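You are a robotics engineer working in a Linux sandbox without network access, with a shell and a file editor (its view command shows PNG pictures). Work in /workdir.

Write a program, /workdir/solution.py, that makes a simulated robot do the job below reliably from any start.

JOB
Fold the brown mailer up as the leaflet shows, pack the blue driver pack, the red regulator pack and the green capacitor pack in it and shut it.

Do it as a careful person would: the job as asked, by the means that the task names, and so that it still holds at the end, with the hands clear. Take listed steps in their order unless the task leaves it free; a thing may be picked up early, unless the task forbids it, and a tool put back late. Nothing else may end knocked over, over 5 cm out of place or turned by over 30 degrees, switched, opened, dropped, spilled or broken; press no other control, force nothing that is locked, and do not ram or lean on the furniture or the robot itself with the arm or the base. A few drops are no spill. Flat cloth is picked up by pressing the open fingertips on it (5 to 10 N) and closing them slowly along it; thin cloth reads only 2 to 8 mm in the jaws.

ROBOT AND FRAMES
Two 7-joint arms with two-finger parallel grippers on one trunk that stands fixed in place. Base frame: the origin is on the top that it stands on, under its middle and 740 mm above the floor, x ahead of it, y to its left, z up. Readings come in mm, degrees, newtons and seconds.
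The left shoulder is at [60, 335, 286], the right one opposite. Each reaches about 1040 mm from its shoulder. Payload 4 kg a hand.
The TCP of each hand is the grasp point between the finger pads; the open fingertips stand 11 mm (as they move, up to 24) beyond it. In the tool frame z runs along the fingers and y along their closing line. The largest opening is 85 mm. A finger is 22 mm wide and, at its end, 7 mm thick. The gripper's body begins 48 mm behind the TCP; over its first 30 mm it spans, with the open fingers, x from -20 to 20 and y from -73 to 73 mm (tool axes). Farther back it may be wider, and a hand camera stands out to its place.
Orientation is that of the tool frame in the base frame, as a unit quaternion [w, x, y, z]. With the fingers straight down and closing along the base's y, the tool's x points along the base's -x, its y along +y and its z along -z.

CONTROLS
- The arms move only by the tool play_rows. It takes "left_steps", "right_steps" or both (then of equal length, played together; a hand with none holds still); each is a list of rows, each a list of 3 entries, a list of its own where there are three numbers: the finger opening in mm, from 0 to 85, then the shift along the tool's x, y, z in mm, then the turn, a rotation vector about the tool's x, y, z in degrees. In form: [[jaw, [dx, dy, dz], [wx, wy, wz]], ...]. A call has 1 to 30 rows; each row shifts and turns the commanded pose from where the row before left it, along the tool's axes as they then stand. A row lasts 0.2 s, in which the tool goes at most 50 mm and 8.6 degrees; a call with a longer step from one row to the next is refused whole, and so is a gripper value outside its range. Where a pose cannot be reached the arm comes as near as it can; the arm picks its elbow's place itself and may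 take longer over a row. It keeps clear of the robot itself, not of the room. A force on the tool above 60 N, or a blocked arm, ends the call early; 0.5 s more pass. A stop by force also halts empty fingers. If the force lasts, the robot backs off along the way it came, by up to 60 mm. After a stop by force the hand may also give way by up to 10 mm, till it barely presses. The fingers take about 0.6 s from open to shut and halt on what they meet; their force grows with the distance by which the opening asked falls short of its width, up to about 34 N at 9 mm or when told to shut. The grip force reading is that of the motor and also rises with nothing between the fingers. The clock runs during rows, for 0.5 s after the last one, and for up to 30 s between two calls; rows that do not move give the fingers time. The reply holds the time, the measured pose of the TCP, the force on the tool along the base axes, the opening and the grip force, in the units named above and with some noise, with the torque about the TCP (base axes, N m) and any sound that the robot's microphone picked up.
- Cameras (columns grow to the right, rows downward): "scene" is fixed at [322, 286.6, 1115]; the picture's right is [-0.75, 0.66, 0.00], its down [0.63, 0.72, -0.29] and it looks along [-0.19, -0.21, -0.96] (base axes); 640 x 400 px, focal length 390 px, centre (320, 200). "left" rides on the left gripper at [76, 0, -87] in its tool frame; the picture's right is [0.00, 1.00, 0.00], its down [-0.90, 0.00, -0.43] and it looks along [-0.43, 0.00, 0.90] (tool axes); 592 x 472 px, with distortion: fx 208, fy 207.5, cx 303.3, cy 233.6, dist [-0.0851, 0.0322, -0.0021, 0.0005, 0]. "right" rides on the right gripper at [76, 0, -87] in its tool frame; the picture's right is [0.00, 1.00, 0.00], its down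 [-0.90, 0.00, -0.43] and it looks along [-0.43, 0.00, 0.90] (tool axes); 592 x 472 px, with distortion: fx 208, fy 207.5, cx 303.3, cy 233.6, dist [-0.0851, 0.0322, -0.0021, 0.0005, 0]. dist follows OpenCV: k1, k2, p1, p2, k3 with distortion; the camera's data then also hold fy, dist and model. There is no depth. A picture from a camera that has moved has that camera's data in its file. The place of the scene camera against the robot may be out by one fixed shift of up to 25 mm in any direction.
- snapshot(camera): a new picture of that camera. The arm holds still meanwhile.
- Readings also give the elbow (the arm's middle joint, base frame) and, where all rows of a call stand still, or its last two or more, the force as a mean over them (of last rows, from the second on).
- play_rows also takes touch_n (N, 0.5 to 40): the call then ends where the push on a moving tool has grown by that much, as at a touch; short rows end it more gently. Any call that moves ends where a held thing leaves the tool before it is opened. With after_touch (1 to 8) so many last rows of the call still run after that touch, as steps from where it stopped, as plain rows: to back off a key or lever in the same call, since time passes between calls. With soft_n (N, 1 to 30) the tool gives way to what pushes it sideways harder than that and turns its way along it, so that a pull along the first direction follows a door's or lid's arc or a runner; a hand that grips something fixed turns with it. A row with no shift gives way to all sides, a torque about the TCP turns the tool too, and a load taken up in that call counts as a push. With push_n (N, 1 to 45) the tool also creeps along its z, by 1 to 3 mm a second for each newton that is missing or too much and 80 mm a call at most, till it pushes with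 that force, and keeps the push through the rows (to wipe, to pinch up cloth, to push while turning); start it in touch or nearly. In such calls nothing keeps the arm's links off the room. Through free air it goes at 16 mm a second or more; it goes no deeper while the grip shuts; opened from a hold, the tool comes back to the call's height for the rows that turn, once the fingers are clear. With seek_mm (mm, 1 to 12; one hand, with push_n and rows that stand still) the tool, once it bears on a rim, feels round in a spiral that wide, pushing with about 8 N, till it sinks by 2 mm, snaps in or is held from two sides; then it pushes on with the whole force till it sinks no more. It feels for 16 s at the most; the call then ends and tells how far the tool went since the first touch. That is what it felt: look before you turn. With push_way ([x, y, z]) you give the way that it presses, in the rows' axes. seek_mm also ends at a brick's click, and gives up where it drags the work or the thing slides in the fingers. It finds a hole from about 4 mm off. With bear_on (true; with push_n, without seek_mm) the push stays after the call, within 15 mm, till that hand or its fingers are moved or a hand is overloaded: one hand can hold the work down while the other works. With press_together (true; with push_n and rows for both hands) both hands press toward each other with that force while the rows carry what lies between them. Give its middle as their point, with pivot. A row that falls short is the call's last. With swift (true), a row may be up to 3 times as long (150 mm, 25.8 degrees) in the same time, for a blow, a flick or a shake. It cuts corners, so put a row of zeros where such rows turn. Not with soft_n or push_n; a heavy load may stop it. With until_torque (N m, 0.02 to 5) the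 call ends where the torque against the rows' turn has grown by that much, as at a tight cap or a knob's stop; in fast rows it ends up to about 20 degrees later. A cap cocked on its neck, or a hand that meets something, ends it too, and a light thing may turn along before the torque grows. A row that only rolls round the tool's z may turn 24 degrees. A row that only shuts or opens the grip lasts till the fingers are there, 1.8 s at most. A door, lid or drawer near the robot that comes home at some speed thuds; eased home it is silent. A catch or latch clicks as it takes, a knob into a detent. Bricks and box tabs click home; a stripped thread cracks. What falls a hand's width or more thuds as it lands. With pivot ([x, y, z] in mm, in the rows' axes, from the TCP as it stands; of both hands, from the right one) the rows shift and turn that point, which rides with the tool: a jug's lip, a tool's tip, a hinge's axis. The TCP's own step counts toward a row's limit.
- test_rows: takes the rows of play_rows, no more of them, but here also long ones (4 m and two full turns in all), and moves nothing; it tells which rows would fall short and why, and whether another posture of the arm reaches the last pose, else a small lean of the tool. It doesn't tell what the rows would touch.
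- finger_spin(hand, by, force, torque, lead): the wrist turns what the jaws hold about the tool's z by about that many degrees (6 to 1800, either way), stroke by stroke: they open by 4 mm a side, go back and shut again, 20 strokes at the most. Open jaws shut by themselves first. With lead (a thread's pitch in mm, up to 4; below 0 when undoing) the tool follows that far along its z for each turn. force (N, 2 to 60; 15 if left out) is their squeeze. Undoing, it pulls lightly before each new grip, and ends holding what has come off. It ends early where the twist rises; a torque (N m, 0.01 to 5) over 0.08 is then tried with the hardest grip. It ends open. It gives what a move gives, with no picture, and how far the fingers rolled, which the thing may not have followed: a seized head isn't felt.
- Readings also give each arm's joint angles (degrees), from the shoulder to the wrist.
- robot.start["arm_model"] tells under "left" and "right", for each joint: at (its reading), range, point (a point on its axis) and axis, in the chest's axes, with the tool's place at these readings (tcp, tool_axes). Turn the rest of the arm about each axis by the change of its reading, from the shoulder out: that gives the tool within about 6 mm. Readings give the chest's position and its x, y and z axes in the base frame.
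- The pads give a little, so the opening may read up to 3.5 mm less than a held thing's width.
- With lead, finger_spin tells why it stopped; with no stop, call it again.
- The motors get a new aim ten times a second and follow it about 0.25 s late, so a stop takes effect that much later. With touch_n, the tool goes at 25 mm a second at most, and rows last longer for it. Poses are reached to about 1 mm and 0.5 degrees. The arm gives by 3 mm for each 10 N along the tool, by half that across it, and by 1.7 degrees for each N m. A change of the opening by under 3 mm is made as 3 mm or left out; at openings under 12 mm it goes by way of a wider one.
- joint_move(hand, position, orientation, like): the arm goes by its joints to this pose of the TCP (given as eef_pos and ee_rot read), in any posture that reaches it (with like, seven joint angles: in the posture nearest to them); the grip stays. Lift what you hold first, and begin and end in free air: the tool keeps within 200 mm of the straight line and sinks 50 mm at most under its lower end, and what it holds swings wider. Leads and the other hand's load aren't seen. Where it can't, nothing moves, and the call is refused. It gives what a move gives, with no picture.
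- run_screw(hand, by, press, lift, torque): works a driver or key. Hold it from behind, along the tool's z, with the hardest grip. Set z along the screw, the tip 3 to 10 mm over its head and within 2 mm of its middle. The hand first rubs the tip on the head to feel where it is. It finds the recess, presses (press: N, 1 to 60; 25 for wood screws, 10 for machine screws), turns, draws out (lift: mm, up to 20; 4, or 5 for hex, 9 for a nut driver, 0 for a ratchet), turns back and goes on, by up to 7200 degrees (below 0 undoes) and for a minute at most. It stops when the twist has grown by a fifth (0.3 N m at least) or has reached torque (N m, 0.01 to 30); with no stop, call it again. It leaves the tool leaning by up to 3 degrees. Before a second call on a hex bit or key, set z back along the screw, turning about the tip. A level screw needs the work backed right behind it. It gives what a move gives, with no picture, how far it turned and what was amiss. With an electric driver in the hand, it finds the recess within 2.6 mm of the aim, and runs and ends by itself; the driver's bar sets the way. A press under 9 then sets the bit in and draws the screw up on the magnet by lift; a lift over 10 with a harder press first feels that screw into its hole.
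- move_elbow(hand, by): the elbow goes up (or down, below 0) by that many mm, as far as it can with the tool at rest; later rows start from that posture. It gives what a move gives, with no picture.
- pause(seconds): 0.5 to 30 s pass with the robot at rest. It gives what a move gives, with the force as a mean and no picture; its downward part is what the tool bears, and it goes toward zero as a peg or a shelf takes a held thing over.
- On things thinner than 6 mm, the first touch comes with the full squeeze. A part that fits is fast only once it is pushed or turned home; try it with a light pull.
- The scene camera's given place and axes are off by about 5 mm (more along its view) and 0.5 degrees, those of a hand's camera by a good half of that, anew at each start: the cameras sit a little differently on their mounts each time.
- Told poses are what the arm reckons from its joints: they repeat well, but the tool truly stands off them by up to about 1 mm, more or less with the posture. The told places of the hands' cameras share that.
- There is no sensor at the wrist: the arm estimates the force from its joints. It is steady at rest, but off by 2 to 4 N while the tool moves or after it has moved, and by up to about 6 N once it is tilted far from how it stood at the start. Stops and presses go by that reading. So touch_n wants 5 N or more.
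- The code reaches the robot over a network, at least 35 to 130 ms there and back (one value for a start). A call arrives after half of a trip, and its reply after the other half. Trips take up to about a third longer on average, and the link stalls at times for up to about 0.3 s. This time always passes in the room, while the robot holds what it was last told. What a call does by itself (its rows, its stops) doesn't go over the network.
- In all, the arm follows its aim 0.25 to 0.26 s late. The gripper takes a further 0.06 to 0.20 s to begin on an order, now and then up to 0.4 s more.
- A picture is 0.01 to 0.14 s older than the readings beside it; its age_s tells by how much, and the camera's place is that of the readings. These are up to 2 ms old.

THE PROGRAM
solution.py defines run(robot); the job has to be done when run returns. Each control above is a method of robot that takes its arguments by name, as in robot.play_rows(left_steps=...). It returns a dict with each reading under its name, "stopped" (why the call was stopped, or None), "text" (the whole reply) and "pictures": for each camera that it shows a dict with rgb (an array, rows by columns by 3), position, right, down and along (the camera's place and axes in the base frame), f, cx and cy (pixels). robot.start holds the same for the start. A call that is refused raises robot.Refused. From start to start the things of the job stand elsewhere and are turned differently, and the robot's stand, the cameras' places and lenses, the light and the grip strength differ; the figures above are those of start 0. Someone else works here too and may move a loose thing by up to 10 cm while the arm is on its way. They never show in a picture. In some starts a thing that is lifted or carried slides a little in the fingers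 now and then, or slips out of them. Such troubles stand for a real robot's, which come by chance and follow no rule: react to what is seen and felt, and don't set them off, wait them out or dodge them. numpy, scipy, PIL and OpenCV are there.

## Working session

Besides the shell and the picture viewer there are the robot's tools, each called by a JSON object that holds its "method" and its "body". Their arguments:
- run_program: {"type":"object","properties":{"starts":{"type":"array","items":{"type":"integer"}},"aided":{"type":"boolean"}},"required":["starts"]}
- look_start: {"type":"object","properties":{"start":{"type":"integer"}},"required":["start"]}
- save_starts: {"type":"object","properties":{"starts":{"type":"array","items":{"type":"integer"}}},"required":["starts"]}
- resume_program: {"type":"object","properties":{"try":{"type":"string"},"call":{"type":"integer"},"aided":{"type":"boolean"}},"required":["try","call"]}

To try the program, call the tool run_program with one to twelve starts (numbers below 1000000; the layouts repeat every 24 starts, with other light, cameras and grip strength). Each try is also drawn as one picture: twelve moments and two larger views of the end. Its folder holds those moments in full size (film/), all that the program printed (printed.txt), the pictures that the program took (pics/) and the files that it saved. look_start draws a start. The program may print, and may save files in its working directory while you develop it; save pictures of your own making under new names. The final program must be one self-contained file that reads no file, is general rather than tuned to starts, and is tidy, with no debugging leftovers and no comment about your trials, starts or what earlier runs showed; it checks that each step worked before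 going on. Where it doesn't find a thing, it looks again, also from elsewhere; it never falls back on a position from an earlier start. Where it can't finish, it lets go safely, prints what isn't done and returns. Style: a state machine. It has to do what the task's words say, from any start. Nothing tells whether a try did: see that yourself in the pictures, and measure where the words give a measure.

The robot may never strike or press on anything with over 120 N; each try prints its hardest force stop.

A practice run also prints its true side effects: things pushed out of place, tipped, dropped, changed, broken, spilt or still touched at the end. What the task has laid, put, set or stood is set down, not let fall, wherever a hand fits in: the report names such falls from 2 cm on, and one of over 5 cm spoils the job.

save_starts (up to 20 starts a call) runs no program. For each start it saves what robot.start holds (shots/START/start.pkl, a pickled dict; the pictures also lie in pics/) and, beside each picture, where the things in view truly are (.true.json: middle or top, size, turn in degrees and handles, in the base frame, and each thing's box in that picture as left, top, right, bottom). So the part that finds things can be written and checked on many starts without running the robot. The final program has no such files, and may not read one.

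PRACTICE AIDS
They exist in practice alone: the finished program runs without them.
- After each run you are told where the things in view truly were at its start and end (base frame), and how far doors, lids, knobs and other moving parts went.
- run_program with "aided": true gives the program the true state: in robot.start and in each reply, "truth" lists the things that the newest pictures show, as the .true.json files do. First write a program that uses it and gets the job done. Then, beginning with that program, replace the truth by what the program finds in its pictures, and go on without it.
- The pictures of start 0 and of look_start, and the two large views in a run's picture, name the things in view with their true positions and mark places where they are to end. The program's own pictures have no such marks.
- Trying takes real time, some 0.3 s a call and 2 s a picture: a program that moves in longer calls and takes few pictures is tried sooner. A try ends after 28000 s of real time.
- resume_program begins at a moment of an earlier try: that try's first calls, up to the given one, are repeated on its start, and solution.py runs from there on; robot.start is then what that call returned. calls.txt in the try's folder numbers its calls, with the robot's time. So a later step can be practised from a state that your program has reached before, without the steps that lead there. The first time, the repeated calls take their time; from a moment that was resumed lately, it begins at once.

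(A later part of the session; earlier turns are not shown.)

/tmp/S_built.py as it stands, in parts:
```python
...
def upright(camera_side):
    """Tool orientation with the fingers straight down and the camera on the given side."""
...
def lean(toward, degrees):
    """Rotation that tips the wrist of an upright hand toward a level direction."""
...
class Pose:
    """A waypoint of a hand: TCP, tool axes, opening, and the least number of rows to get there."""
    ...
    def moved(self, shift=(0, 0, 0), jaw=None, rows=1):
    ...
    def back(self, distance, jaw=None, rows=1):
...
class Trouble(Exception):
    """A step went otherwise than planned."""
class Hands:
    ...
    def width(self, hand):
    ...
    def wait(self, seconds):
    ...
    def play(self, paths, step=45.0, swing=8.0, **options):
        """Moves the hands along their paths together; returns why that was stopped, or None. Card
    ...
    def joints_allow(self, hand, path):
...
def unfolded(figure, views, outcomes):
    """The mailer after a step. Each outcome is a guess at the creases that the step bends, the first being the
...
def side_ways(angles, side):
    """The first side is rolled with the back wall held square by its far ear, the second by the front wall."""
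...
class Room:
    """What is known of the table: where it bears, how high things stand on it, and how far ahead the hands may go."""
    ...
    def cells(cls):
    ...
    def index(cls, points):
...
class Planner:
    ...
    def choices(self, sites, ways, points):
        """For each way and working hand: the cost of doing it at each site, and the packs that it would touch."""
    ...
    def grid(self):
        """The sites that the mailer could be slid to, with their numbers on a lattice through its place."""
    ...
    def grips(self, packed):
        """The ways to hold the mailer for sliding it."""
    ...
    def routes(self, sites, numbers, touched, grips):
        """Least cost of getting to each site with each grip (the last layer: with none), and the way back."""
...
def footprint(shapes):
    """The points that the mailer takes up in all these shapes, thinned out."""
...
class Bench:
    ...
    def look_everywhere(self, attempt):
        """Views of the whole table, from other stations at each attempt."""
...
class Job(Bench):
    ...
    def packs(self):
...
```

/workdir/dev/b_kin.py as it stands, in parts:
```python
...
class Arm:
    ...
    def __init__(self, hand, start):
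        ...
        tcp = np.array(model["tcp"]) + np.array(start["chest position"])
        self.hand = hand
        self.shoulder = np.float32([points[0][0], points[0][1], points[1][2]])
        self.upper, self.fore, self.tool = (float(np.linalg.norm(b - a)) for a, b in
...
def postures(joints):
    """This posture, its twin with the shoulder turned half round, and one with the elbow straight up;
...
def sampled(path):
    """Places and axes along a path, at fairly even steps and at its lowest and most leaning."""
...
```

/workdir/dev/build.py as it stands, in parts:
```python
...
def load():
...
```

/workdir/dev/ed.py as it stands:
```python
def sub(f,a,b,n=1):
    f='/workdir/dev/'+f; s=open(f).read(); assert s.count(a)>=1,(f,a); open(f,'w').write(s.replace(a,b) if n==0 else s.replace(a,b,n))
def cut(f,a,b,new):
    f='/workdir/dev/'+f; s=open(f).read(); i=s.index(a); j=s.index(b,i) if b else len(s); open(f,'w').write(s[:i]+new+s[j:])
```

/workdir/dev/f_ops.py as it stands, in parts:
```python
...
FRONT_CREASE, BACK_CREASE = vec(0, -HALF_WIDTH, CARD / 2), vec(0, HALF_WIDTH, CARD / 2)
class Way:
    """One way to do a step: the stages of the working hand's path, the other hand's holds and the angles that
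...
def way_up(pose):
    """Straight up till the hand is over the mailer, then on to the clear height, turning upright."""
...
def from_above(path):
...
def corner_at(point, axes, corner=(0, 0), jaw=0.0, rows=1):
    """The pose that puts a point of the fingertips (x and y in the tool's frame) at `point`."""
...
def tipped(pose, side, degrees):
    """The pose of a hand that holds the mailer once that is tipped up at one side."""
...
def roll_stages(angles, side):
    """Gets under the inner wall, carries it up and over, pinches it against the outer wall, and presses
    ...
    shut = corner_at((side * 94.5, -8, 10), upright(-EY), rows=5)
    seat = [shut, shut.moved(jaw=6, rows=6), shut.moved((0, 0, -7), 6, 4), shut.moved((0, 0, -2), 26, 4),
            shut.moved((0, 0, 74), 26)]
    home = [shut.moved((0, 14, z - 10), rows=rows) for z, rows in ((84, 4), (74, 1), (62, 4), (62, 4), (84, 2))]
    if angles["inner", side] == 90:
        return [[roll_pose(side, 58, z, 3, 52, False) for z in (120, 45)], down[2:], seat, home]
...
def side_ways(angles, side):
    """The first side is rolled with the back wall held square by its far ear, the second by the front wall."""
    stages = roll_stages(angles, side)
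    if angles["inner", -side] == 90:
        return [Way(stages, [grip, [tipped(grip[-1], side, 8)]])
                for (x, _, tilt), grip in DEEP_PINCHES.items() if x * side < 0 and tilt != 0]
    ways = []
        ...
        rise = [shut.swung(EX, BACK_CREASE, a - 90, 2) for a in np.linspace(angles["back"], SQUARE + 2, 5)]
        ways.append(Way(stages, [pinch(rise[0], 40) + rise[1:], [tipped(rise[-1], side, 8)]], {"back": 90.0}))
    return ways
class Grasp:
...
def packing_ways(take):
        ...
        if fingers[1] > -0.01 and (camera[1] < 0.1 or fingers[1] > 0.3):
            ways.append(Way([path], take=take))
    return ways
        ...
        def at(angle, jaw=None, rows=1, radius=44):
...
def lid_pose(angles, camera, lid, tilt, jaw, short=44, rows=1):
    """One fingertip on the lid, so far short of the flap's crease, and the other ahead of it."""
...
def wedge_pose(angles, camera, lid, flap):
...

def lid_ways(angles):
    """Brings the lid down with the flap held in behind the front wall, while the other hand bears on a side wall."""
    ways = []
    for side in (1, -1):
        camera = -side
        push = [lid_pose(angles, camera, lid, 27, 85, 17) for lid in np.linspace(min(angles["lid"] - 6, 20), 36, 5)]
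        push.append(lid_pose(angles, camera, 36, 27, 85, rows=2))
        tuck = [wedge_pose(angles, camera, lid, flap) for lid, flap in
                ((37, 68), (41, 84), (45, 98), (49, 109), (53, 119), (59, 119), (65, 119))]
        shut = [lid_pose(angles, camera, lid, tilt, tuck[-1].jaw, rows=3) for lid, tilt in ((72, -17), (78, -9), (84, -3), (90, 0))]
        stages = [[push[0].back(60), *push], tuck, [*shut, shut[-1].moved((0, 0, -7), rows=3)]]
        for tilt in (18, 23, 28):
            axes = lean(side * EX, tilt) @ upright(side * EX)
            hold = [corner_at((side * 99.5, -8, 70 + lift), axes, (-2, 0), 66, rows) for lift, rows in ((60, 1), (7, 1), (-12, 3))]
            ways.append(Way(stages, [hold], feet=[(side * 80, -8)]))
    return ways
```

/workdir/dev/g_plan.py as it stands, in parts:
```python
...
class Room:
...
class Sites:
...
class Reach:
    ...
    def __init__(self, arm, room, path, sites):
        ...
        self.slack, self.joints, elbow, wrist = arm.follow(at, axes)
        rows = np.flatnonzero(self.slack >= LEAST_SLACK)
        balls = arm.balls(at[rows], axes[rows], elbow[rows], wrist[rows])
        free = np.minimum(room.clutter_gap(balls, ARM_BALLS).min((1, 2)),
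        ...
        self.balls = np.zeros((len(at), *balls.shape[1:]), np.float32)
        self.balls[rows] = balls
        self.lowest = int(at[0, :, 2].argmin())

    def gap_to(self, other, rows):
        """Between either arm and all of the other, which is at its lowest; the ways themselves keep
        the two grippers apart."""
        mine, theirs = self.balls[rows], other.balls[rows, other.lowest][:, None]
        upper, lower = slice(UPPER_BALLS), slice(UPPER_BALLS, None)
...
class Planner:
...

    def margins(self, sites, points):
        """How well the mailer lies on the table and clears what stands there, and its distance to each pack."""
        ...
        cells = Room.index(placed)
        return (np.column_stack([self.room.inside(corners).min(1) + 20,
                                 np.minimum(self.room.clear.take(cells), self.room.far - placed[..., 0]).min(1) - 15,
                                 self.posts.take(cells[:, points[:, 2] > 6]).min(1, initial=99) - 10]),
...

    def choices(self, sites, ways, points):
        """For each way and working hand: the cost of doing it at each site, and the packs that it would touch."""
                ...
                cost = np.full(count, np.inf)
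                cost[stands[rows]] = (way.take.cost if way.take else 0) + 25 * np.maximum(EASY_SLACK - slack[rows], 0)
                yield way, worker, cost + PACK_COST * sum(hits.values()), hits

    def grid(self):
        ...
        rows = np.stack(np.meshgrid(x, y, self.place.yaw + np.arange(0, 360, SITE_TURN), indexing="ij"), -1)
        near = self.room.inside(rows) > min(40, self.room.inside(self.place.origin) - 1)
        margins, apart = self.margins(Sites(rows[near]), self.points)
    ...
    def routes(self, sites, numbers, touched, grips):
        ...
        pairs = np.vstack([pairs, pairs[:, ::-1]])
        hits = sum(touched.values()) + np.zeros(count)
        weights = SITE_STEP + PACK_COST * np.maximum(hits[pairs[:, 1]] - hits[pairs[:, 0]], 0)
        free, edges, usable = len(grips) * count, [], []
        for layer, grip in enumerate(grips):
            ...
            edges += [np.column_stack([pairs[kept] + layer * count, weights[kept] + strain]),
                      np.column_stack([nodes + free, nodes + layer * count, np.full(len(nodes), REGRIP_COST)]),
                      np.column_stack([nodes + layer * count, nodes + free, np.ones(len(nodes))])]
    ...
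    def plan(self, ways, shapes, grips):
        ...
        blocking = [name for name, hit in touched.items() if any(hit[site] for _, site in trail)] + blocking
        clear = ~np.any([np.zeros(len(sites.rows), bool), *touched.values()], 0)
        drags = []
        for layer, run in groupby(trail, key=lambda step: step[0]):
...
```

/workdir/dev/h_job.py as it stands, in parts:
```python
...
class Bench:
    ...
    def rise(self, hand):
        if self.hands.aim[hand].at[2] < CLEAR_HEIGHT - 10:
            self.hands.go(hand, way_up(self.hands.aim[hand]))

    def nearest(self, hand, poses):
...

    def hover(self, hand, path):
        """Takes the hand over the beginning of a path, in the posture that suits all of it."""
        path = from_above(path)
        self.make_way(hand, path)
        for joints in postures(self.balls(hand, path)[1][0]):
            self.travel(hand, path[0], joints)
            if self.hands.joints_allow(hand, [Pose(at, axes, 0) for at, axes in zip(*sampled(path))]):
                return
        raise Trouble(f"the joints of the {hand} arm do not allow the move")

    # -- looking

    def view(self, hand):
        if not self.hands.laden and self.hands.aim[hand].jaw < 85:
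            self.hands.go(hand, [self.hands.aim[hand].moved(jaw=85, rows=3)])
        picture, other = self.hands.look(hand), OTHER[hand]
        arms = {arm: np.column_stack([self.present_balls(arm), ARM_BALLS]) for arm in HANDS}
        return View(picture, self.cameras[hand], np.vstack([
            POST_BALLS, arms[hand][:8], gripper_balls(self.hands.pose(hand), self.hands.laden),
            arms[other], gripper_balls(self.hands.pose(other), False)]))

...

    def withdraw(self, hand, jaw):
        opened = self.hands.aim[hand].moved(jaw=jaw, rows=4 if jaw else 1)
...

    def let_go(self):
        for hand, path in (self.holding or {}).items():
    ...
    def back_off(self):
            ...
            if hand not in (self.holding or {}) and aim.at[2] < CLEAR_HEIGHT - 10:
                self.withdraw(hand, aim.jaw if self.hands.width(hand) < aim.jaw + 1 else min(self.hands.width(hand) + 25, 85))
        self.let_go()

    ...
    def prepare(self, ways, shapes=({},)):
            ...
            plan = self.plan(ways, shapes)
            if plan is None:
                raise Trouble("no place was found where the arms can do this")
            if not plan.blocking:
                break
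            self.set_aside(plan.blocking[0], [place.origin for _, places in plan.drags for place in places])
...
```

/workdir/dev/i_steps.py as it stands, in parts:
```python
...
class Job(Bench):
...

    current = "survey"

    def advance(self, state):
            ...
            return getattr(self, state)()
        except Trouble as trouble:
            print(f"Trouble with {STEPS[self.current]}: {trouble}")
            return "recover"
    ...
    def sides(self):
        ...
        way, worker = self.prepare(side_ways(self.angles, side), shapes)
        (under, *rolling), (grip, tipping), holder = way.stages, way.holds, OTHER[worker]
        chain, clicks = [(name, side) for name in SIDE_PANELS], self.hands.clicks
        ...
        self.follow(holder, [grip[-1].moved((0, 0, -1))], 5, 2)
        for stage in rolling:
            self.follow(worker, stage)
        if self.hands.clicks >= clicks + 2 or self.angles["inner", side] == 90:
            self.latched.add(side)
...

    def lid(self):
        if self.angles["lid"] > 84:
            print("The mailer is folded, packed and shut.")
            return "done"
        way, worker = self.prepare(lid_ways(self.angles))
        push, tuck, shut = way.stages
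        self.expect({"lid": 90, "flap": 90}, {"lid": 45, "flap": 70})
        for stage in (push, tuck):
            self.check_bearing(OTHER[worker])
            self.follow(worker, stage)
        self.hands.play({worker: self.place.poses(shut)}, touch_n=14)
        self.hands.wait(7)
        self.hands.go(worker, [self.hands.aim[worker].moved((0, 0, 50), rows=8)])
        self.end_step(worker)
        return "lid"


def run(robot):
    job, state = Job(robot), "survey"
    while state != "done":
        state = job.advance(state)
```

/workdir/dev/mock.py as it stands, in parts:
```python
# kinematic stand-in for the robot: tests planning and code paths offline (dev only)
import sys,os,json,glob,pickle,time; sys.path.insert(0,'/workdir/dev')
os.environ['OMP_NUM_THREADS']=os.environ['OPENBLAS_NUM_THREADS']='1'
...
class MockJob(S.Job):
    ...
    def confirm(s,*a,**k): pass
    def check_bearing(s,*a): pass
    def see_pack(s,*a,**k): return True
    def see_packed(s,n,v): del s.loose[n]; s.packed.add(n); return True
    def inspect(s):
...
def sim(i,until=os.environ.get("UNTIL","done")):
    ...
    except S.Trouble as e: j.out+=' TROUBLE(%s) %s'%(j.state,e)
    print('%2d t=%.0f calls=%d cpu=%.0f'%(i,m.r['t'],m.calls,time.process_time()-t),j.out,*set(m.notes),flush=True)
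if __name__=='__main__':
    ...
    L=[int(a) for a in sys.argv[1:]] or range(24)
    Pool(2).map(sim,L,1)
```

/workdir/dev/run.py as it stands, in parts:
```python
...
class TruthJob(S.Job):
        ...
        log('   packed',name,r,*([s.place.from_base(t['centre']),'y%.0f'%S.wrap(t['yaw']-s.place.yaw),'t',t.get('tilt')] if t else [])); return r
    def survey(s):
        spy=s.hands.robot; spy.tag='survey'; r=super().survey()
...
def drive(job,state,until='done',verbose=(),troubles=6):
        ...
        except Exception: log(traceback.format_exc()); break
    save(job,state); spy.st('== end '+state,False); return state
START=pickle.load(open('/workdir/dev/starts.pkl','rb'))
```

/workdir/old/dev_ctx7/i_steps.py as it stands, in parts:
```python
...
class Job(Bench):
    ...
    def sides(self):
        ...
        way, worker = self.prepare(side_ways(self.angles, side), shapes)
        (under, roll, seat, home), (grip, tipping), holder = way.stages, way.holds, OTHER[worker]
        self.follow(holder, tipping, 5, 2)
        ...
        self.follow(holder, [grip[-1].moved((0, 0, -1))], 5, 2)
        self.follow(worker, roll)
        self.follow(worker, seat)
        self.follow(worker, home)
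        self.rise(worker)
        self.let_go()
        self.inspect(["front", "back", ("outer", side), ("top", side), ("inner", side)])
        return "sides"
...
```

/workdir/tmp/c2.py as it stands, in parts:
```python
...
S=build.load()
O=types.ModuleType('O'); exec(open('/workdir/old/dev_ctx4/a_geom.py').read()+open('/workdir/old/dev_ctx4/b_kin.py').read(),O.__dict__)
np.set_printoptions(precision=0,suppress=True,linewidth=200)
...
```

```bash
cd /workdir; cp -r dev old/dev_ctx9; cat > tmp/e1.py <<'EOF'
import sys; sys.path.insert(0,'/workdir/dev')
from ed import *
# --- A: lid
cut('f_ops.py','def lid_ways(angles):',None,'''def lid_ways(angles):
    """Brings the lid down with the flap held in behind the front wall, while the other hand bears on a side wall."""
    ways = []
    for side in (1, -1):
        camera = -side
        push = [lid_pose(angles, camera, lid, 27, 85, 17) for lid in np.linspace(min(angles["lid"] - 6, 20), 36, 5)]
        push.append(lid_pose(angles, camera, 36, 27, 85, rows=2))
        tuck = [wedge_pose(angles, camera, lid, flap) for lid, flap in
                ((37, 68), (41, 84), (45, 99), (49, 112), (53, 124), (59, 126), (65, 126))]
        shut = [lid_pose(angles, camera, lid, tilt, tuck[-1].jaw, rows=3) for lid, tilt in ((72, -14), (78, -7), (84, -2), (90, 0))]
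        stages = [[push[0].back(60), *push], tuck, [*shut, shut[-1].moved((0, 0, -7), rows=3)]]
        for tilt in (24, 28):
            axes = lean(side * EX, tilt) @ upright(side * EX)
            hold = [corner_at((side * 99.5, -8, 70 + lift), axes, (-2, 0), 66, rows) for lift, rows in ((60, 1), (7, 1), (-12, 3))]
            ways.append(Way(stages, [hold], feet=[(side * 80, -8)]))
    return ways
''')
cut('i_steps.py','    def lid(self):','def run(robot)','''    def lid(self):
        """The lid is pressed home only once the flap is seen to be in, for it keeps the bend that it gets."""
        if self.angles["lid"] > (72 if self.pressed_home else 88):
            print("The mailer is folded, packed and shut.")
            return "done"
        way, worker = self.prepare(lid_ways(self.angles))
        push, tuck, shut = way.stages
        self.expect({"lid": 90, "flap": 90}, {"lid": 35, "flap": 70})
        for stage in (push, tuck):
            self.check_bearing(OTHER[worker])
            self.follow(worker, stage)
        if not self.flap_is_in(worker):
            self.expect({"lid": 35, "flap": 70})
            raise Trouble("the flap did not go in behind the front wall")
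        self.hands.play({worker: self.place.poses(shut)}, touch_n=14)
        self.pressed_home = self.hands.pose(worker).at[2] < shut[-2].at[2] + 6
        self.hands.wait(7)
        self.hands.go(worker, [self.hands.aim[worker].moved((0, 0, 50), 85, rows=8)])
        self.end_step(worker)
        return "lid"

    def flap_is_in(self, hand):
        glance = unfolded(self.figure(), [self.glance(hand)], [{"lid": 64, "flap": 118}, {"lid": 64, "flap": 70}])
        return glance.angles["flap"] > 100 and self.hands.width(hand) < self.hands.aim[hand].jaw + 5


''')
sub('i_steps.py','''    current = "survey"
''','''    current, pressed_home = "survey", False
''')
sub('h_job.py','''    def view(self, hand):
        if not self.hands.laden and self.hands.aim[hand].jaw < 85:
            self.hands.go(hand, [self.hands.aim[hand].moved(jaw=85, rows=3)])
        picture''','''    def view(self, hand):
        """A view with the fingers out of the way, unless they have a load."""
        if not self.hands.laden and self.hands.aim[hand].jaw < 85:
            self.hands.go(hand, [self.hands.aim[hand].moved(jaw=85, rows=3)])
        return self.glance(hand)

    def glance(self, hand):
        picture''')
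# --- B: seat strokes
cut('f_ops.py','    seat = [shut, shut.moved(jaw=6','    if angles["inner", side] == 90:','''    seat = [shut.moved(jaw=15, rows=3), shut, shut.moved(jaw=6, rows=6), shut.moved((0, 0, -8), 6, 4),
            shut.moved((0, 0, -8), 6, 3), shut.moved((0, 0, -6), 15, 4)]
    home = [shut.moved(jaw=26, rows=2), shut.moved((0, 0, 74), 26)]
    home += [shut.moved((0, 14, z - 10), rows=rows) for z, rows in ((84, 4), (74, 1), (62, 4), (62, 4), (84, 2))]
''')
sub('i_steps.py','(under, *rolling), (grip, tipping), holder','(under, roll, seat, home), (grip, tipping), holder')
sub('i_steps.py','''        for stage in rolling:
            self.follow(worker, stage)
''','''        self.follow(worker, roll)
        for _ in range(3):
            if self.hands.clicks < clicks + 2:
                self.follow(worker, seat)
        self.follow(worker, home)
''')
# --- C: balance
sub('g_plan.py','''np.column_stack([self.room.inside(corners).min(1) + 20,
''','''np.column_stack([self.room.inside(corners).min(1) + 20, self.room.inside(sites.points([BACK_CREASE]))[:, 0] - 30,
''')
# --- D: backing off
sub('h_job.py','''            self.hands.go(hand, way_up(self.hands.aim[hand]))
''','''            stopped = self.hands.play({hand: way_up(self.hands.aim[hand])})
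            if stopped and self.hands.pose(hand).at[2] < 190:
                raise Trouble(stopped)
''')
cut('h_job.py','    def withdraw(self, hand, jaw):','    def let_go','''    def withdraw(self, hand, jaw, distance=75):
        """Opens the fingers, draws them back and rises; straight up if the way back is barred."""
        opened = self.hands.aim[hand].moved(jaw=jaw, rows=4 if jaw else 1)
        away = [opened.back(distance), *way_up(opened.back(distance))]
        self.make_way(hand, away)
        if self.hands.play({hand: [opened, *away]}):
            self.rise(hand)

''')
sub('h_job.py','''                self.withdraw(hand, aim.jaw if self.hands.width(hand) < aim.jaw + 1 else min(self.hands.width(hand) + 25, 85))
''','''                jaw = aim.jaw if self.hands.width(hand) < aim.jaw + 1 else min(self.hands.width(hand) + 25, 85)
                self.withdraw(hand, jaw, 0 if self.fetching else 75)
''')
# --- E: shunned poses
sub('b_kin.py','        self.hand = hand\n','        self.hand, self.refused = hand, []\n')
sub('g_plan.py','''        rows = np.flatnonzero(self.slack >= LEAST_SLACK)
        balls = arm.balls(''','''        self.lowest = int(at[0, :, 2].argmin())
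        for pose in arm.refused:
            self.slack[(np.linalg.norm(at[:, self.lowest] - pose.at, axis=1) < 45)
                       & ((axes[:, self.lowest] * pose.axes).sum((1, 2)) > 1 + 2 * cos(12))] = -1
        rows = np.flatnonzero(self.slack >= LEAST_SLACK)
        balls = arm.balls(''')
sub('g_plan.py','''        self.balls[rows] = balls
        self.lowest = int(at[0, :, 2].argmin())
''','''        self.balls[rows] = balls
''')
cut('h_job.py','    def hover(self, hand, path):','    # -- looking','''    def hover(self, hand, path):
        """Takes the hand over the beginning of a path, in the posture that suits all of it. If the robot
        finds none, later plans keep off this path."""
        path = from_above(path)
        poses = [Pose(at, axes, 0) for at, axes in zip(*sampled(path))]
        self.make_way(hand, path)
        self.arms[hand].refused.append(min(poses, key=lambda pose: pose.at[2]))
        for joints in postures(self.balls(hand, path)[1][0]):
            self.travel(hand, path[0], joints)
            if self.hands.joints_allow(hand, poses):
                self.arms[hand].refused.pop()
                return
        raise Trouble(f"the joints of the {hand} arm do not allow the move")

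''')
sub('h_job.py','''            if plan is None:
                raise Trouble("no place''','''            if plan is None:
                for arm in self.arms.values():
                    arm.refused.clear()
                raise Trouble("no place''')
# --- F
sub('i_steps.py','except Trouble as trouble:\n            print(f"Trouble with {STEPS','except (Trouble, self.hands.robot.Refused) as trouble:\n            print(f"Trouble with {STEPS')
sub('i_steps.py','except Trouble as trouble:\n            print(f"Trouble with letting','except (Trouble, self.hands.robot.Refused) as trouble:\n            print(f"Trouble with letting')
sub('mock.py','    def check_bearing(s,*a): pass\n','    def check_bearing(s,*a): pass\n    def flap_is_in(s,*a): return True\n')
sub('mock.py',"    Pool(2).map(sim,L,1)","    p=Pool(2); p.map(sim,L,1); p.terminate(); os._exit(0)")
sub('mock.py',"cpu=%.0f'%(i,m.r['t'],m.calls,time.process_time()-t)","cpu=%.0f mem=%d'%(i,m.r['t'],m.calls,time.process_time()-t,__import__('resource').getrusage(0).ru_maxrss/1024)")
EOF
python3 tmp/e1.py && cat dev/py && (timeout 560 dev/py dev/mock.py $(seq 24 47) > tmp/mock.txt 2>&1; cut -c1-420 tmp/mock.txt)
```

```text
#!/bin/bash
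PYTHONPATH=/workdir/dev:$PYTHONPATH OMP_NUM_THREADS=1 OPENBLAS_NUM_THREADS=1 exec python3 "$@"
24 t=385 calls=105 cpu=3 mem=206 [g>210,-360] fr:l11 ba:l1*1(203,96,-34) ea:l0*1(200,97,31) ea:r0*1(203,-64,157) TROUBLE(sides) no place was found where the arms can do this
25 t=980 calls=280 cpu=19 mem=355 [b>180,480]J[r>0,-570] fr:r6*1(313,-149,3) ba:l1*1(356,-307,10) ea:l0*1(356,-306,84) ea:r0*1(376,-150,98) si:r0*1(334,-87,113) si:l0*1(295,-307,91) pa:r3J pa:r3 pa:l0*1(295,-226,93) fl:r15*1(318,-107,108) wi:r9*1(322,-84,116) wi:r4*1(224,-145,162) li:r0*1(363,-142,162)
26 t=905 calls=271 cpu=18 mem=371 J[b>30,480][g>210,480] fr:r9*1(309,-89,-141) ba:r6*1(289,-50,-158) ea:r1*1(267,-129,134) ea:l0*1(368,-291,95) si:r0*1(312,-92,116) si:l0*1(292,-314,93) pa:r1*1(295,-193,96)J pa:l0J pa:l3J fl:r15*1(313,-92,109) wi:r9*1(309,-92,125) wi:r4*1(229,-134,165) li:r0*1(349,-134,165)
27 t=743 calls=218 cpu=10 mem=355  fr:l3 ba:r5*1(278,-90,-169) ea:r1*1(278,-109,160) ea:l0*1(359,-112,78) si:l1 si:r0*1(358,-112,85) pa:r0 pa:r2 pa:r0 fl:r15*1(364,-116,101) wi:r3 wi:l9*1(347,-137,64) li:r0*1(368,-98,87)
28 t=910 calls=252 cpu=14 mem=402  fr:l3*1(356,267,-160)J[r>0,-600] ba:r5*1(334,306,178) ea:r0*1(315,301,96) ea:r1*1(398,258,-137) si:l0*1(359,256,-85) si:l0*1(357,57,96) pa:r0J pa:l1 pa:l0 fl:l3*1(357,15,73) wi:l3 wi:r9*1(375,189,111) li:l2
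29 t=727 calls=215 cpu=9 mem=355  fr:r0 ba:r6*1(358,-169,169) ea:r0*1(359,-168,135) ea:l0*1(355,-171,77) si:l1 si:r0*1(354,-171,84) pa:r0 pa:r0 pa:r0 fl:r15*1(389,-168,92) wi:r3 wi:l9*1(391,-170,71) li:r0
30 t=775 calls=234 cpu=10 mem=402 J[r>330,420] fr:r3 ba:l1*1(316,-41,-6) ea:r1*1(297,-44,-43) ea:r0*1(334,-5,107) si:r0 si:l0*1(332,-7,83) pa:l1 pa:r0 pa:r0 fl:r15*1(313,-6,115) wi:r3 wi:l3*1(315,75,55) li:l2*1(336,53,84)
31 t=762 calls=224 cpu=8 mem=355  fr:r11 ba:l1*1(308,-9,-16) ea:r1*1(287,-8,-39) ea:r0*1(305,-51,111) si:r0 si:l0*1(324,-50,80) pa:r0 pa:r1 pa:r4 fl:r15*1(320,-57,111) wi:r3 wi:l3*1(321,-261,66) li:r0*1(321,-62,95)
32 t=856 calls=246 cpu=8 mem=402 J[b>0,540] fr:r6 ba:l1*1(239,60,-32) ea:l0*1(261,80,20) ea:r0*1(301,141,104) si:r1*1(286,23,120) si:l0*1(305,22,83) pa:l1 pa:l0 pa:l4J fl:l3*1(283,107,67) wi:l3 wi:l4*1(219,130,17) li:r0*1(177,10,33)
33 t=794 calls=225 cpu=9 mem=355  fr:r0 ba:l1*1(324,-58,-5) ea:r1*1(303,-57,-43) ea:r1*1(323,0,114) si:r0 si:l0*1(326,-19,85) pa:l1 pa:r1 pa:r0 fl:l4*1(328,-20,64) wi:l3 wi:r3*1(328,-40,109) li:r0*1(331,-39,96)
34 t=817 calls=239 cpu=9 mem=402 [b>210,-390][g>120,540] fr:l5 ba:l1*1(258,20,-15) ea:l0*1(259,80,22) ea:r0*1(281,-57,113) si:r0 si:l1*1(303,-60,83) pa:l1 pa:l0 pa:r4 fl:r15*1(297,-138,105) wi:r3 wi:l4*1(279,62,67) li:l2*1(303,59,82)
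35 t=830 calls=239 cpu=12 mem=355  fr:r0 ba:l1*1(357,-253,0) ea:r0*1(355,-234,-53) ea:l0*1(352,-290,-55) si:r0*1(351,-290,-77) si:r0*1(355,-192,82) pa:r1 pa:r0 pa:r2 fl:r15*1(375,-185,92) wi:r3 wi:l3*1(370,-184,61) li:r0*1(388,-123,81)
36 t=743 calls=223 cpu=10 mem=402  fr:r6 ba:l1*1(297,20,-11) ea:r1*1(296,-20,-41) ea:r0*1(335,40,108) si:r0 si:l0*1(340,41,86) pa:l2 pa:r0J pa:l0 fl:l3*1(333,45,70) wi:l9 wi:r3*1(334,48,114) li:l2*1(331,52,84)
37 t=750 calls=221 cpu=8 mem=355  fr:l11 ba:l1*1(309,42,-8) ea:l0*1(308,82,29) ea:r0*1(348,99,105) si:r1 si:l0*1(346,98,82) pa:l0 pa:l1 pa:l0 fl:l3 wi:l3*1(332,101,61) wi:r3*1(335,39,113) li:l2*1(354,56,89)
38 t=782 calls=236 cpu=10 mem=402 J[g>90,-480] fr:r6 ba:l1*1(324,-48,-5) ea:r1*1(324,-48,-44) ea:r0*1(327,-47,107) si:r0 si:l0*1(347,-48,90) pa:l0J pa:r1 pa:r2 fl:r15*1(346,-47,110) wi:r3 wi:l3*1(344,-66,66) li:r0*1(367,-64,90)
39 t=771 calls=225 cpu=10 mem=355  fr:r0 ba:l1*1(345,-151,-1) ea:r0*1(322,-152,-39) ea:l0*1(300,8,-144) si:l0 si:l0*1(341,-90,83) pa:r1 pa:r2 pa:r0 fl:l3*1(362,-87,74) wi:l9*1(363,-86,65) wi:r3*1(366,-85,104) li:r0
40 t=781 calls=230 cpu=7 mem=402 [g>210,-480] fr:l0 ba:l1*1(265,7,-22) ea:l0*1(264,88,23) ea:r0*1(285,-72,112) si:r0 si:l1*1(308,-51,81) pa:l0 pa:r2 pa:r5 fl:r15*1(287,-50,117) wi:r3 wi:l4*1(291,29,64) li:l2*1(312,51,80)
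41 t=770 calls=224 cpu=12 mem=371  fr:r6 ba:r5*1(311,1,-179) ea:l1*1(311,3,-149) ea:l1*1(312,2,68) si:l0 si:r0*1(312,6,99) pa:l0 pa:r0 pa:r6 fl:r15*1(327,9,113) wi:r3 wi:l4*1(348,7,58) li:l2*1(389,7,72)
42 t=749 calls=224 cpu=12 mem=402  fr:l8 ba:l1*1(269,30,-10) ea:l0*1(268,68,21) ea:r0*1(368,169,96) si:r1*1(372,169,103) si:l0*1(370,170,75) pa:l1J pa:l0 pa:l0 fl:r18*1(370,172,97) wi:r3*1(370,172,113) wi:l9*1(370,111,75) li:l2
43 t=733 calls=222 cpu=9 mem=371  fr:l11 ba:l1*1(259,17,-12) ea:l0*1(262,76,17) ea:r0*1(323,98,107) si:r1 si:l0*1(328,96,82) pa:l0 pa:l0 pa:r4 fl:l3*1(330,94,73) wi:l9*1(328,93,66) wi:r3*1(329,33,117) li:l2*1(347,33,87)
44 t=828 calls=238 cpu=8 mem=402 J[g>60,-480] fr:r5 ba:r5*1(253,-15,-164) ea:r0*1(254,-77,158) ea:l0*1(276,41,67) si:l0 si:r1*1(294,2,100) pa:l1 pa:r2J pa:r0 fl:r16*1(278,-73,114) wi:r3 wi:l4*1(276,44,63) li:l2*1(312,65,85)
45 t=746 calls=216 cpu=11 mem=371  fr:r2 ba:l1*1(346,-119,3) ea:r0*1(345,-121,-43) ea:r1*1(344,-85,107) si:r0 si:l0*1(339,-89,84) pa:r4 pa:r2 pa:r4 fl:r15*1(385,-93,99) wi:r3 wi:l3*1(388,-96,70) li:l2 SLACK
46 t=891 calls=261 cpu=7 mem=402 [b>240,-570][g>90,-540] fr:r2 ba:r5*1(214,-114,-149) ea:r1*1(211,-114,144) ea:l0*1(211,107,55) si:l0 si:r0*1(250,313,93) pa:l0*1(250,-28,101)J pa:r2 pa:r0 fl:r15*1(233,-87,119) wi:r3 wi:l3*1(136,93,143) li:l3*1(195,-8,149)
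47 t=832 calls=240 cpu=10 mem=371  fr:l9[r>210,480] ba:l1*1(250,29,-13) ea:l0*1(253,71,18) ea:r0*1(314,189,99) si:r1*1(316,68,98) si:l0*1(314,66,82) pa:l1J pa:r2 pa:r0 fl:l4*1(271,69,63) wi:l9 wi:l4*1(192,68,1) li:l0*1(250,67,-6)
```

```bash
cd /workdir; cat > tmp/d24.py <<'EOF'
import mock, numpy as np
from mock import S
m,j=mock.setup(24); j.state='make_room'; j.look_everywhere(0)
while j.state!='sides': j.state=getattr(j,j.state)()
print(j.place,j.angles['back'],j.room.far,j.room.ends, j.loose)
c=S.Room.cells(); top=j.room.support>0; print('edge',c[top,0].max())
for side in (1,-1):
    shapes = [{("outer", side): a} for a in (10, 40, 70)] + [{"back": 90}]
    ways=S.side_ways(j.angles,side)
    P=S.Planner(j.arms,j.room,j.place,j.angles,j.loose)
    sites,numbers,touched=P.grid(); pts=S.footprint([{**j.angles,**s} for s in shapes])
    reached,before,usable=P.routes(sites,numbers,touched,P.grips(set()))
    print(side,len(sites.rows),'reachable',np.isfinite(reached[-1]).sum(),P.allowed)
    for L in (6,4,2,0):
        S.LEAST_SLACK=L
        for way,w,cost,hits in P.choices(sites,ways,pts):
            ok=np.isfinite(cost); print('  ',L,ways.index(way),w,ok.sum(),(ok&np.isfinite(reached[-1])).sum(),sites.rows[cost.argmin()].round(),cost.min().round())
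    S.LEAST_SLACK=6
EOF
dev/py tmp/d24.py
```

```text
(207.0, -62.9, -202.0 deg) 61.67579046544474 640.0 (np.float64(-425.0), np.float64(1095.0)) {'blue': (193.8, -206.3, -6.1 deg), 'red': (234.6, 475.7, 129.4 deg), 'green': (210.0, -360.0, 180.0 deg)}
edge 310.0
1 2928 reachable 2456 [[0. 0. 0. 0.]]
   6 0 left 1 0 [247.  77.  76.] 266.0
   6 1 left 1 0 [247.  77.  76.] 266.0
   4 0 left 2 0 [247.  77.  76.] 266.0
   4 1 left 2 0 [247.  77.  76.] 266.0
   2 0 left 4 0 [247.  77.  76.] 266.0
   2 0 right 1 1 [227. -63. -59.] 997.0
   2 1 left 4 0 [247.  77.  76.] 266.0
   0 0 left 4 0 [247.  77.  76.] 266.0
   0 0 right 4 4 [227. -63. -59.] 997.0
   0 1 left 4 0 [247.  77.  76.] 266.0
-1 2928 reachable 2456 [[0. 0. 0. 0.]]
   6 0 right 2 0 [247. -83. 106.] 840.0
   6 1 right 3 0 [ 227. -103.  121.] 761.0
   4 0 right 3 0 [247. -83. 106.] 840.0
   4 1 right 3 0 [ 227. -103.  121.] 761.0
   2 0 left 2 2 [ 227.   77. -119.] 395.0
   2 0 right 3 0 [247. -83. 106.] 840.0
   2 1 right 3 0 [ 227. -103.  121.] 761.0
   0 0 left 2 2 [ 227.   77. -119.] 395.0
   0 0 right 4 0 [247. -83. 106.] 840.0
   0 1 right 5 1 [ 227. -103.  121.] 761.0
```

View /workdir/start0/pics/000_scene.png

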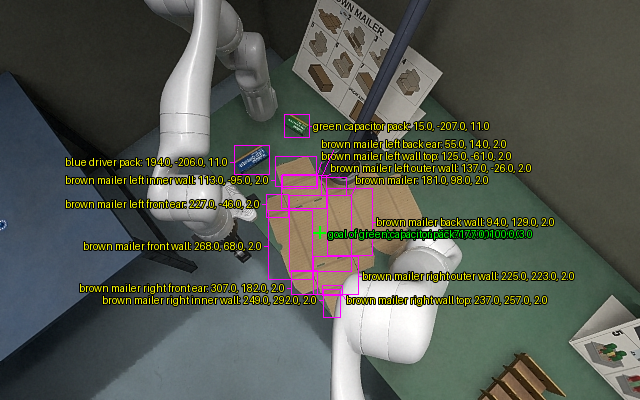

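```bash
cd /workdir; cat > tmp/e2.py <<'EOF'
import sys; sys.path.insert(0,'/workdir/dev')
from ed import *
cut('g_plan.py','    def margins(self, sites, points):','    def choices(','''    def overhang(self, sites):
        """By how much a corner of the mailer's bottom juts further over the table's edge than is comfortable."""
        corners = sites.points([(x, y, 0) for x in (-HALF_LENGTH, HALF_LENGTH) for y in (-HALF_WIDTH, HALF_WIDTH)])
        return np.maximum(-20 - self.room.inside(corners).min(1), 0)

    def margins(self, sites, points):
        """How well the mailer lies on the table and clears what stands there, and its distance to each pack."""
        placed = sites.points(points)
        cells = Room.index(placed)
        return (np.column_stack([30 - self.overhang(sites), self.room.inside(sites.points([(0, 0, 0), BACK_CREASE])) - 30,
                                 np.minimum(self.room.clear.take(cells), self.room.far - placed[..., 0]).min(1) - 15,
                                 self.posts.take(cells[:, points[:, 2] > 6]).min(1, initial=99) - 10]),
                {name: apart.take(cells[:, points[:, 2] < 35]).min(1) for name, apart in self.packs.items()})

''')
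sub('g_plan.py','''                cost[stands[rows]] = (way.take.cost if way.take else 0) + 25 * np.maximum(EASY_SLACK - slack[rows], 0)
''','''                strain = np.maximum(EASY_SLACK - slack[rows], 0) + self.overhang(sites)[rows]
                cost[stands[rows]] = (way.take.cost if way.take else 0) + 25 * strain
''')
sub('g_plan.py','min(40, self.room.inside(self.place.origin) - 1)','min(25, self.room.inside(self.place.origin) - 1)')
sub('g_plan.py','''        hits = sum(touched.values()) + np.zeros(count)
        weights = SITE_STEP + PACK_COST * np.maximum(hits[pairs[:, 1]] - hits[pairs[:, 0]], 0)
''','''        hits, overhang = sum(touched.values()) + np.zeros(count), self.overhang(sites)
        weights = SITE_STEP + 2 * overhang[pairs[:, 1]] + PACK_COST * np.maximum(hits[pairs[:, 1]] - hits[pairs[:, 0]], 0)
''')
sub('g_plan.py','np.full(len(nodes), REGRIP_COST)]','REGRIP_COST + 10 * overhang[nodes]]')
sub('g_plan.py','''        clear = ~np.any([np.zeros(len(sites.rows), bool), *touched.values()], 0)
''','''        clear = ~np.any([self.overhang(sites) > 0, *touched.values()], 0)
''')
sub('f_ops.py','''        return [Way(stages, [grip, [tipped(grip[-1], side, 8)]])
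''','''        return [Way(stages, [grip, [tipped(grip[-1], side, 8)]], feet=feet)
''')
sub('f_ops.py','''    stages = roll_stages(angles, side)
''','''    stages, feet = roll_stages(angles, side), [(85 * side, 0), (-85 * side, 10)]
''')
sub('f_ops.py','''{"back": 90.0}))''','''{"back": 90.0}, feet))''')
sub('f_ops.py','ways.append(Way([path], take=take))','ways.append(Way([path], feet=[(x, y)], take=take))')
EOF
python3 tmp/e2.py; dev/py tmp/d24.py; (timeout 560 dev/py dev/mock.py 24 48 72 96 120 144 168 192 46 70 94 32 56 80 47 71 95 40 64 44 68 > tmp/mock.txt 2>&1; cut -c1-420 tmp/mock.txt)
```

```text
(207.0, -62.9, -202.0 deg) 61.67579046544474 640.0 (np.float64(-425.0), np.float64(1095.0)) {'blue': (193.8, -206.3, -6.1 deg), 'red': (234.6, 475.7, 129.4 deg), 'green': (210.0, -360.0, 180.0 deg)}
edge 310.0
1 4194 reachable 3772 [[0. 0. 0. 0. 0.]]
   6 0 left 10 10 [247.  77.  76.] 266.0
   6 1 left 15 15 [227.  97.  53.] 165.0
   4 0 left 14 14 [247.  77.  76.] 266.0
   4 1 left 18 18 [227.  97.  53.] 165.0
   2 0 left 23 23 [247.  77.  76.] 266.0
   2 0 right 3 3 [227.  -3. -52.] 508.0
   2 1 left 26 26 [227.  97.  53.] 165.0
   0 0 left 33 33 [247.  77.  76.] 266.0
   0 0 right 9 9 [227.  -3. -52.] 508.0
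   0 1 left 35 35 [227.  97.  53.] 165.0
-1 4194 reachable 3772 [[0. 0. 0. 0. 0.]]
   6 0 right 9 9 [247. -83. 106.] 840.0
   6 1 right 13 13 [ 227. -103.  121.] 761.0
   4 0 left 1 1 [ 227.  -23. -134.] 1183.0
   4 0 right 13 13 [247. -83. 106.] 840.0
   4 1 right 21 21 [ 227. -103.  121.] 761.0
   2 0 left 4 4 [ 227.   77. -119.] 395.0
   2 0 right 23 23 [247. -83. 106.] 840.0
   2 1 right 25 25 [ 227. -103.  121.] 761.0
   0 0 left 6 6 [ 227.   77. -119.] 395.0
   0 0 right 26 26 [247. -83. 106.] 840.0
   0 1 right 30 30 [267.  77.  98.] 687.0
48 t=874 calls=248 cpu=8 mem=211 [g>210,-360] fr:l11 ba:l1*1(203,100,-33) ea:l0*1(202,120,42) ea:r1*1(221,-59,162) si:r1*1(260,82,100) si:l1*1(241,84,71) pa:l0 pa:r1 pa:l0 fl:l3*1(231,105,59) wi:l3 wi:l4*1(208,104,8) li:l0*1(187,22,-20)
24 t=934 calls=265 cpu=11 mem=210 [g>210,-360] fr:l11 ba:l1*1(203,96,-34) ea:l0*1(220,97,54) ea:r0*1(203,-64,157) si:l0*1(207,57,173)J[b>150,600] si:r1*1(227,-83,128) si:l1*1(245,56,75) pa:l0 pa:r1 pa:l0 fl:l3*1(211,110,58) wi:l3 wi:l4*1(210,123,13) li:l0*1(207,23,-17)
72 t=936 calls=265 cpu=10 mem=248 [g>210,-360] fr:l11 ba:l1*1(216,98,-34) ea:l0*1(219,100,56) ea:r0*1(216,-58,162) si:l0*1(215,63,170)J[b>150,600] si:r1*1(215,-97,125) si:l1*1(255,25,80) pa:l1 pa:r1 pa:l0 fl:l4*1(216,103,63) wi:l3 wi:l4*1(201,121,11) li:l0*1(200,18,-19)
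96 t=863 calls=248 cpu=9 mem=248 [g>210,-360] fr:l11 ba:l1*1(202,101,-35) ea:l0*1(199,121,40) ea:r0*1(221,-80,154) si:r1*1(243,41,109) si:l1*1(243,80,71) pa:l1 pa:r1 pa:l0 fl:l5*1(228,139,61) wi:l3 wi:l4*1(206,138,13) li:r1*1(188,-2,30)
120 t=945 calls=263 cpu=9 mem=257 [g>210,-360] fr:l11 ba:l1*1(203,99,-32) ea:l0*1(201,79,27) ea:r0*1(221,-61,163) si:l0*1(222,78,171)J[b>150,600] si:r1*1(222,-102,133) si:l1*1(243,78,74) pa:l1 pa:r1 pa:l0 fl:l4*1(225,115,67) wi:l3 wi:l4*1(202,117,11) li:l0*1(201,17,-20)
144 t=942 calls=264 cpu=9 mem=257 [g>210,-360] fr:l11 ba:l1*1(202,96,-35) ea:l0*1(205,74,27) ea:r0*1(204,-68,155) si:l0*1(220,69,169)J[b>150,600] si:r1*1(220,-111,131) si:l1*1(239,87,72) pa:l0 pa:r1 pa:l0 fl:l3*1(216,110,56) wi:l3 wi:l4*1(217,106,11) li:r0*1(179,6,32)
192 t=856 calls=248 cpu=7 mem=257 [g>210,-360] fr:l11 ba:l1*1(200,98,-35) ea:l1*1(199,118,40) ea:r0*1(214,-81,151) si:r1*1(233,39,113) si:l1*1(254,15,82) pa:l0 pa:r1 pa:l0 fl:l3*1(235,116,65) wi:l3 wi:l4*1(200,139,14) li:r1*1(199,-19,28)
168 t=923 calls=263 cpu=8 mem=257 [g>210,-360] fr:l11 ba:l1*1(216,100,-33) ea:l0*1(214,80,26) ea:r1*1(213,-60,161) si:l0*1(211,80,175)J[b>150,600] si:r1*1(231,-80,130) si:l1*1(251,42,77) pa:l0 pa:r1 pa:l0 fl:l3*1(224,99,60) wi:l3 wi:l4*1(205,97,7) li:r1*1(184,-3,30)
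46 t=891 calls=256 cpu=8 mem=257 [b>240,-570][g>90,-540] fr:r2 ba:r5*1(214,-114,-149) ea:r1*1(211,-114,144) ea:l1*1(231,107,63) si:l0 si:r0*1(250,313,93) pa:l0*1(250,-48,94)J pa:r2 pa:r0 fl:r15*1(213,-107,127) wi:r3 wi:l3*1(136,93,143) li:l3*1(195,-8,149)
70 t=911 calls=258 cpu=9 mem=258 [b>240,-570][g>90,-540] fr:r2 ba:r5*1(214,-115,-148) ea:r1*1(213,-116,146) ea:l1*1(234,123,65) si:l0 si:r2*1(257,317,100) pa:l0*1(237,319,64) pa:r2*1(218,219,64) pa:r0 fl:l3*1(218,179,64) wi:l3*1(218,181,50) wi:l10*1(198,179,29) li:r0*1(178,21,35)
94 t=917 calls=264 cpu=9 mem=265 [b>240,-570][g>90,-540] fr:r2 ba:r5*1(215,-113,-149) ea:r1*1(214,-95,143) ea:l0*1(213,65,23) si:l1*1(234,86,52) si:r2*1(255,309,97) pa:l0*1(257,-51,97)J pa:r2 pa:r0 fl:r15*1(236,-88,121) wi:r5*1(238,-149,114) wi:l3*1(115,108,141) li:l2*1(174,-12,147)
32 t=857 calls=246 cpu=10 mem=272 J[b>0,540] fr:r6 ba:l1*1(239,60,-32) ea:l0*1(261,80,20) ea:r0*1(301,141,104) si:r1*1(286,23,120) si:l0*1(305,22,83) pa:l1 pa:l0 pa:l4J fl:l3*1(283,107,67) wi:l3 wi:l4*1(219,130,17) li:r0*1(177,10,33)
56 t=811 calls=242 cpu=10 mem=274 J[b>180,570] fr:r6 ba:l1*1(259,56,-11) ea:l0*1(261,77,19) ea:r0*1(263,-62,162) si:r1*1(284,38,117) si:l1*1(285,40,79) pa:l1 pa:l0 pa:l7 fl:l3*1(285,100,68) wi:l3 wi:l4*1(204,94,8) li:l0*1(202,34,-16)
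80 t=824 calls=241 cpu=10 mem=300 J[b>180,570] fr:r6 ba:l1*1(237,58,-33) ea:l0*1(253,77,21) ea:r0*1(297,136,104) si:r1*1(275,37,120) si:l1*1(296,37,82) pa:l1 pa:l0 pa:l7 fl:l3*1(292,81,70) wi:l3 wi:l4*1(193,79,3) li:l0*1(213,40,-13)
47 t=778 calls=226 cpu=11 mem=304  fr:l9 ba:l1*1(270,9,-20) ea:l0*1(253,71,18) ea:r0*1(334,269,91) si:r1 si:l0*1(314,266,82) pa:l1*1(313,68,90) pa:r2 pa:r0 fl:l4*1(271,69,63) wi:l9 wi:l4*1(192,68,1) li:l0*1(250,67,-6)
71 t=785 calls=229 cpu=12 mem=300  fr:l9 ba:l1*1(290,-32,-4) ea:r1*1(268,-10,-42) ea:r0*1(327,272,92) si:r1 si:l0*1(309,172,77) pa:l1*1(290,73,85) pa:r2 pa:r0 fl:l3*1(290,93,68) wi:l3*1(292,92,61) wi:l4*1(213,130,16) li:l0*1(212,33,-15)
95 t=786 calls=228 cpu=11 mem=311  fr:l9 ba:l1*1(272,8,-18) ea:l0*1(274,67,20) ea:r0*1(331,307,87) si:l0 si:r0 pa:l1*1(310,84,95) pa:r2 pa:r0 fl:l3*1(285,88,66) wi:l3*1(288,90,60) wi:l4*1(209,92,7) li:l0*1(209,31,-16)
40 t=784 calls=230 cpu=9 mem=300 [g>210,-480] fr:l0 ba:l1*1(265,7,-22) ea:l0*1(264,88,23) ea:r0*1(285,-72,112) si:r0 si:l1*1(308,-51,81) pa:l0 pa:r2 pa:r5 fl:r15*1(267,-50,117) wi:r3 wi:l4*1(271,69,64) li:l2*1(312,71,88)
64 t=801 calls=231 cpu=9 mem=311 [g>210,-480] fr:l0 ba:l1*1(282,-53,-0) ea:r1*1(264,-12,-45) ea:r0*1(285,-70,112) si:r0 si:l1*1(301,-50,83) pa:l0 pa:r2 pa:r5 fl:r16*1(268,-72,118) wi:r3 wi:l4*1(289,36,66) li:r0*1(310,-65,96)
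44 t=827 calls=238 cpu=10 mem=300 J[g>60,-480] fr:r5 ba:r5*1(253,-15,-164) ea:r0*1(254,-77,158) ea:l1*1(276,61,67) si:l0 si:r1*1(294,2,100) pa:l1 pa:r2J pa:r0 fl:r16*1(278,-73,114) wi:r3 wi:l4*1(276,44,63) li:l2*1(312,65,85)
68 t=792 calls=233 cpu=12 mem=311 J[g>60,-480] fr:r5 ba:r5*1(273,5,-170) ea:r0*1(253,-53,167) ea:l1*1(294,44,68) si:l0 si:r1*1(294,26,97) pa:l1 pa:r2J pa:r0 fl:l4*1(278,68,67) wi:l3*1(278,71,58) wi:l4*1(196,89,4) li:l0*1(200,28,-17)
```

```bash
cd /workdir; python3 - <<'EOF'
import sys; sys.path.insert(0,'/workdir/dev')
from ed import *
sub('run.py',"    save(job,state); spy.st('== end '+state,False); return state","    save(job,state); spy.st('== end '+state,False); log('mem %d MB cpu %.0f'%(__import__('resource').getrusage(0).ru_maxrss/1024,time.process_time())); return state")
sub('run.py',"    def survey(s):","""    def flap_is_in(s,h):
        spy=s.hands.robot; spy.tag='tuck'; r=super().flap_is_in(h); spy.st('   tuck %s'%r); return r
    def survey(s):""")
EOF
dev/go.sh "" ""; cat solution.py; free -m
```

```text
import sys; sys.path.insert(0,'/workdir/dev')
from run import *
def run(robot):
    job,state,spy=begin(robot,)
    
    drive(job,state,)
               total        used        free      shared  buff/cache   available
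Mem:            3984         357        3377          13         476        3627
Swap:              0           0           0
```

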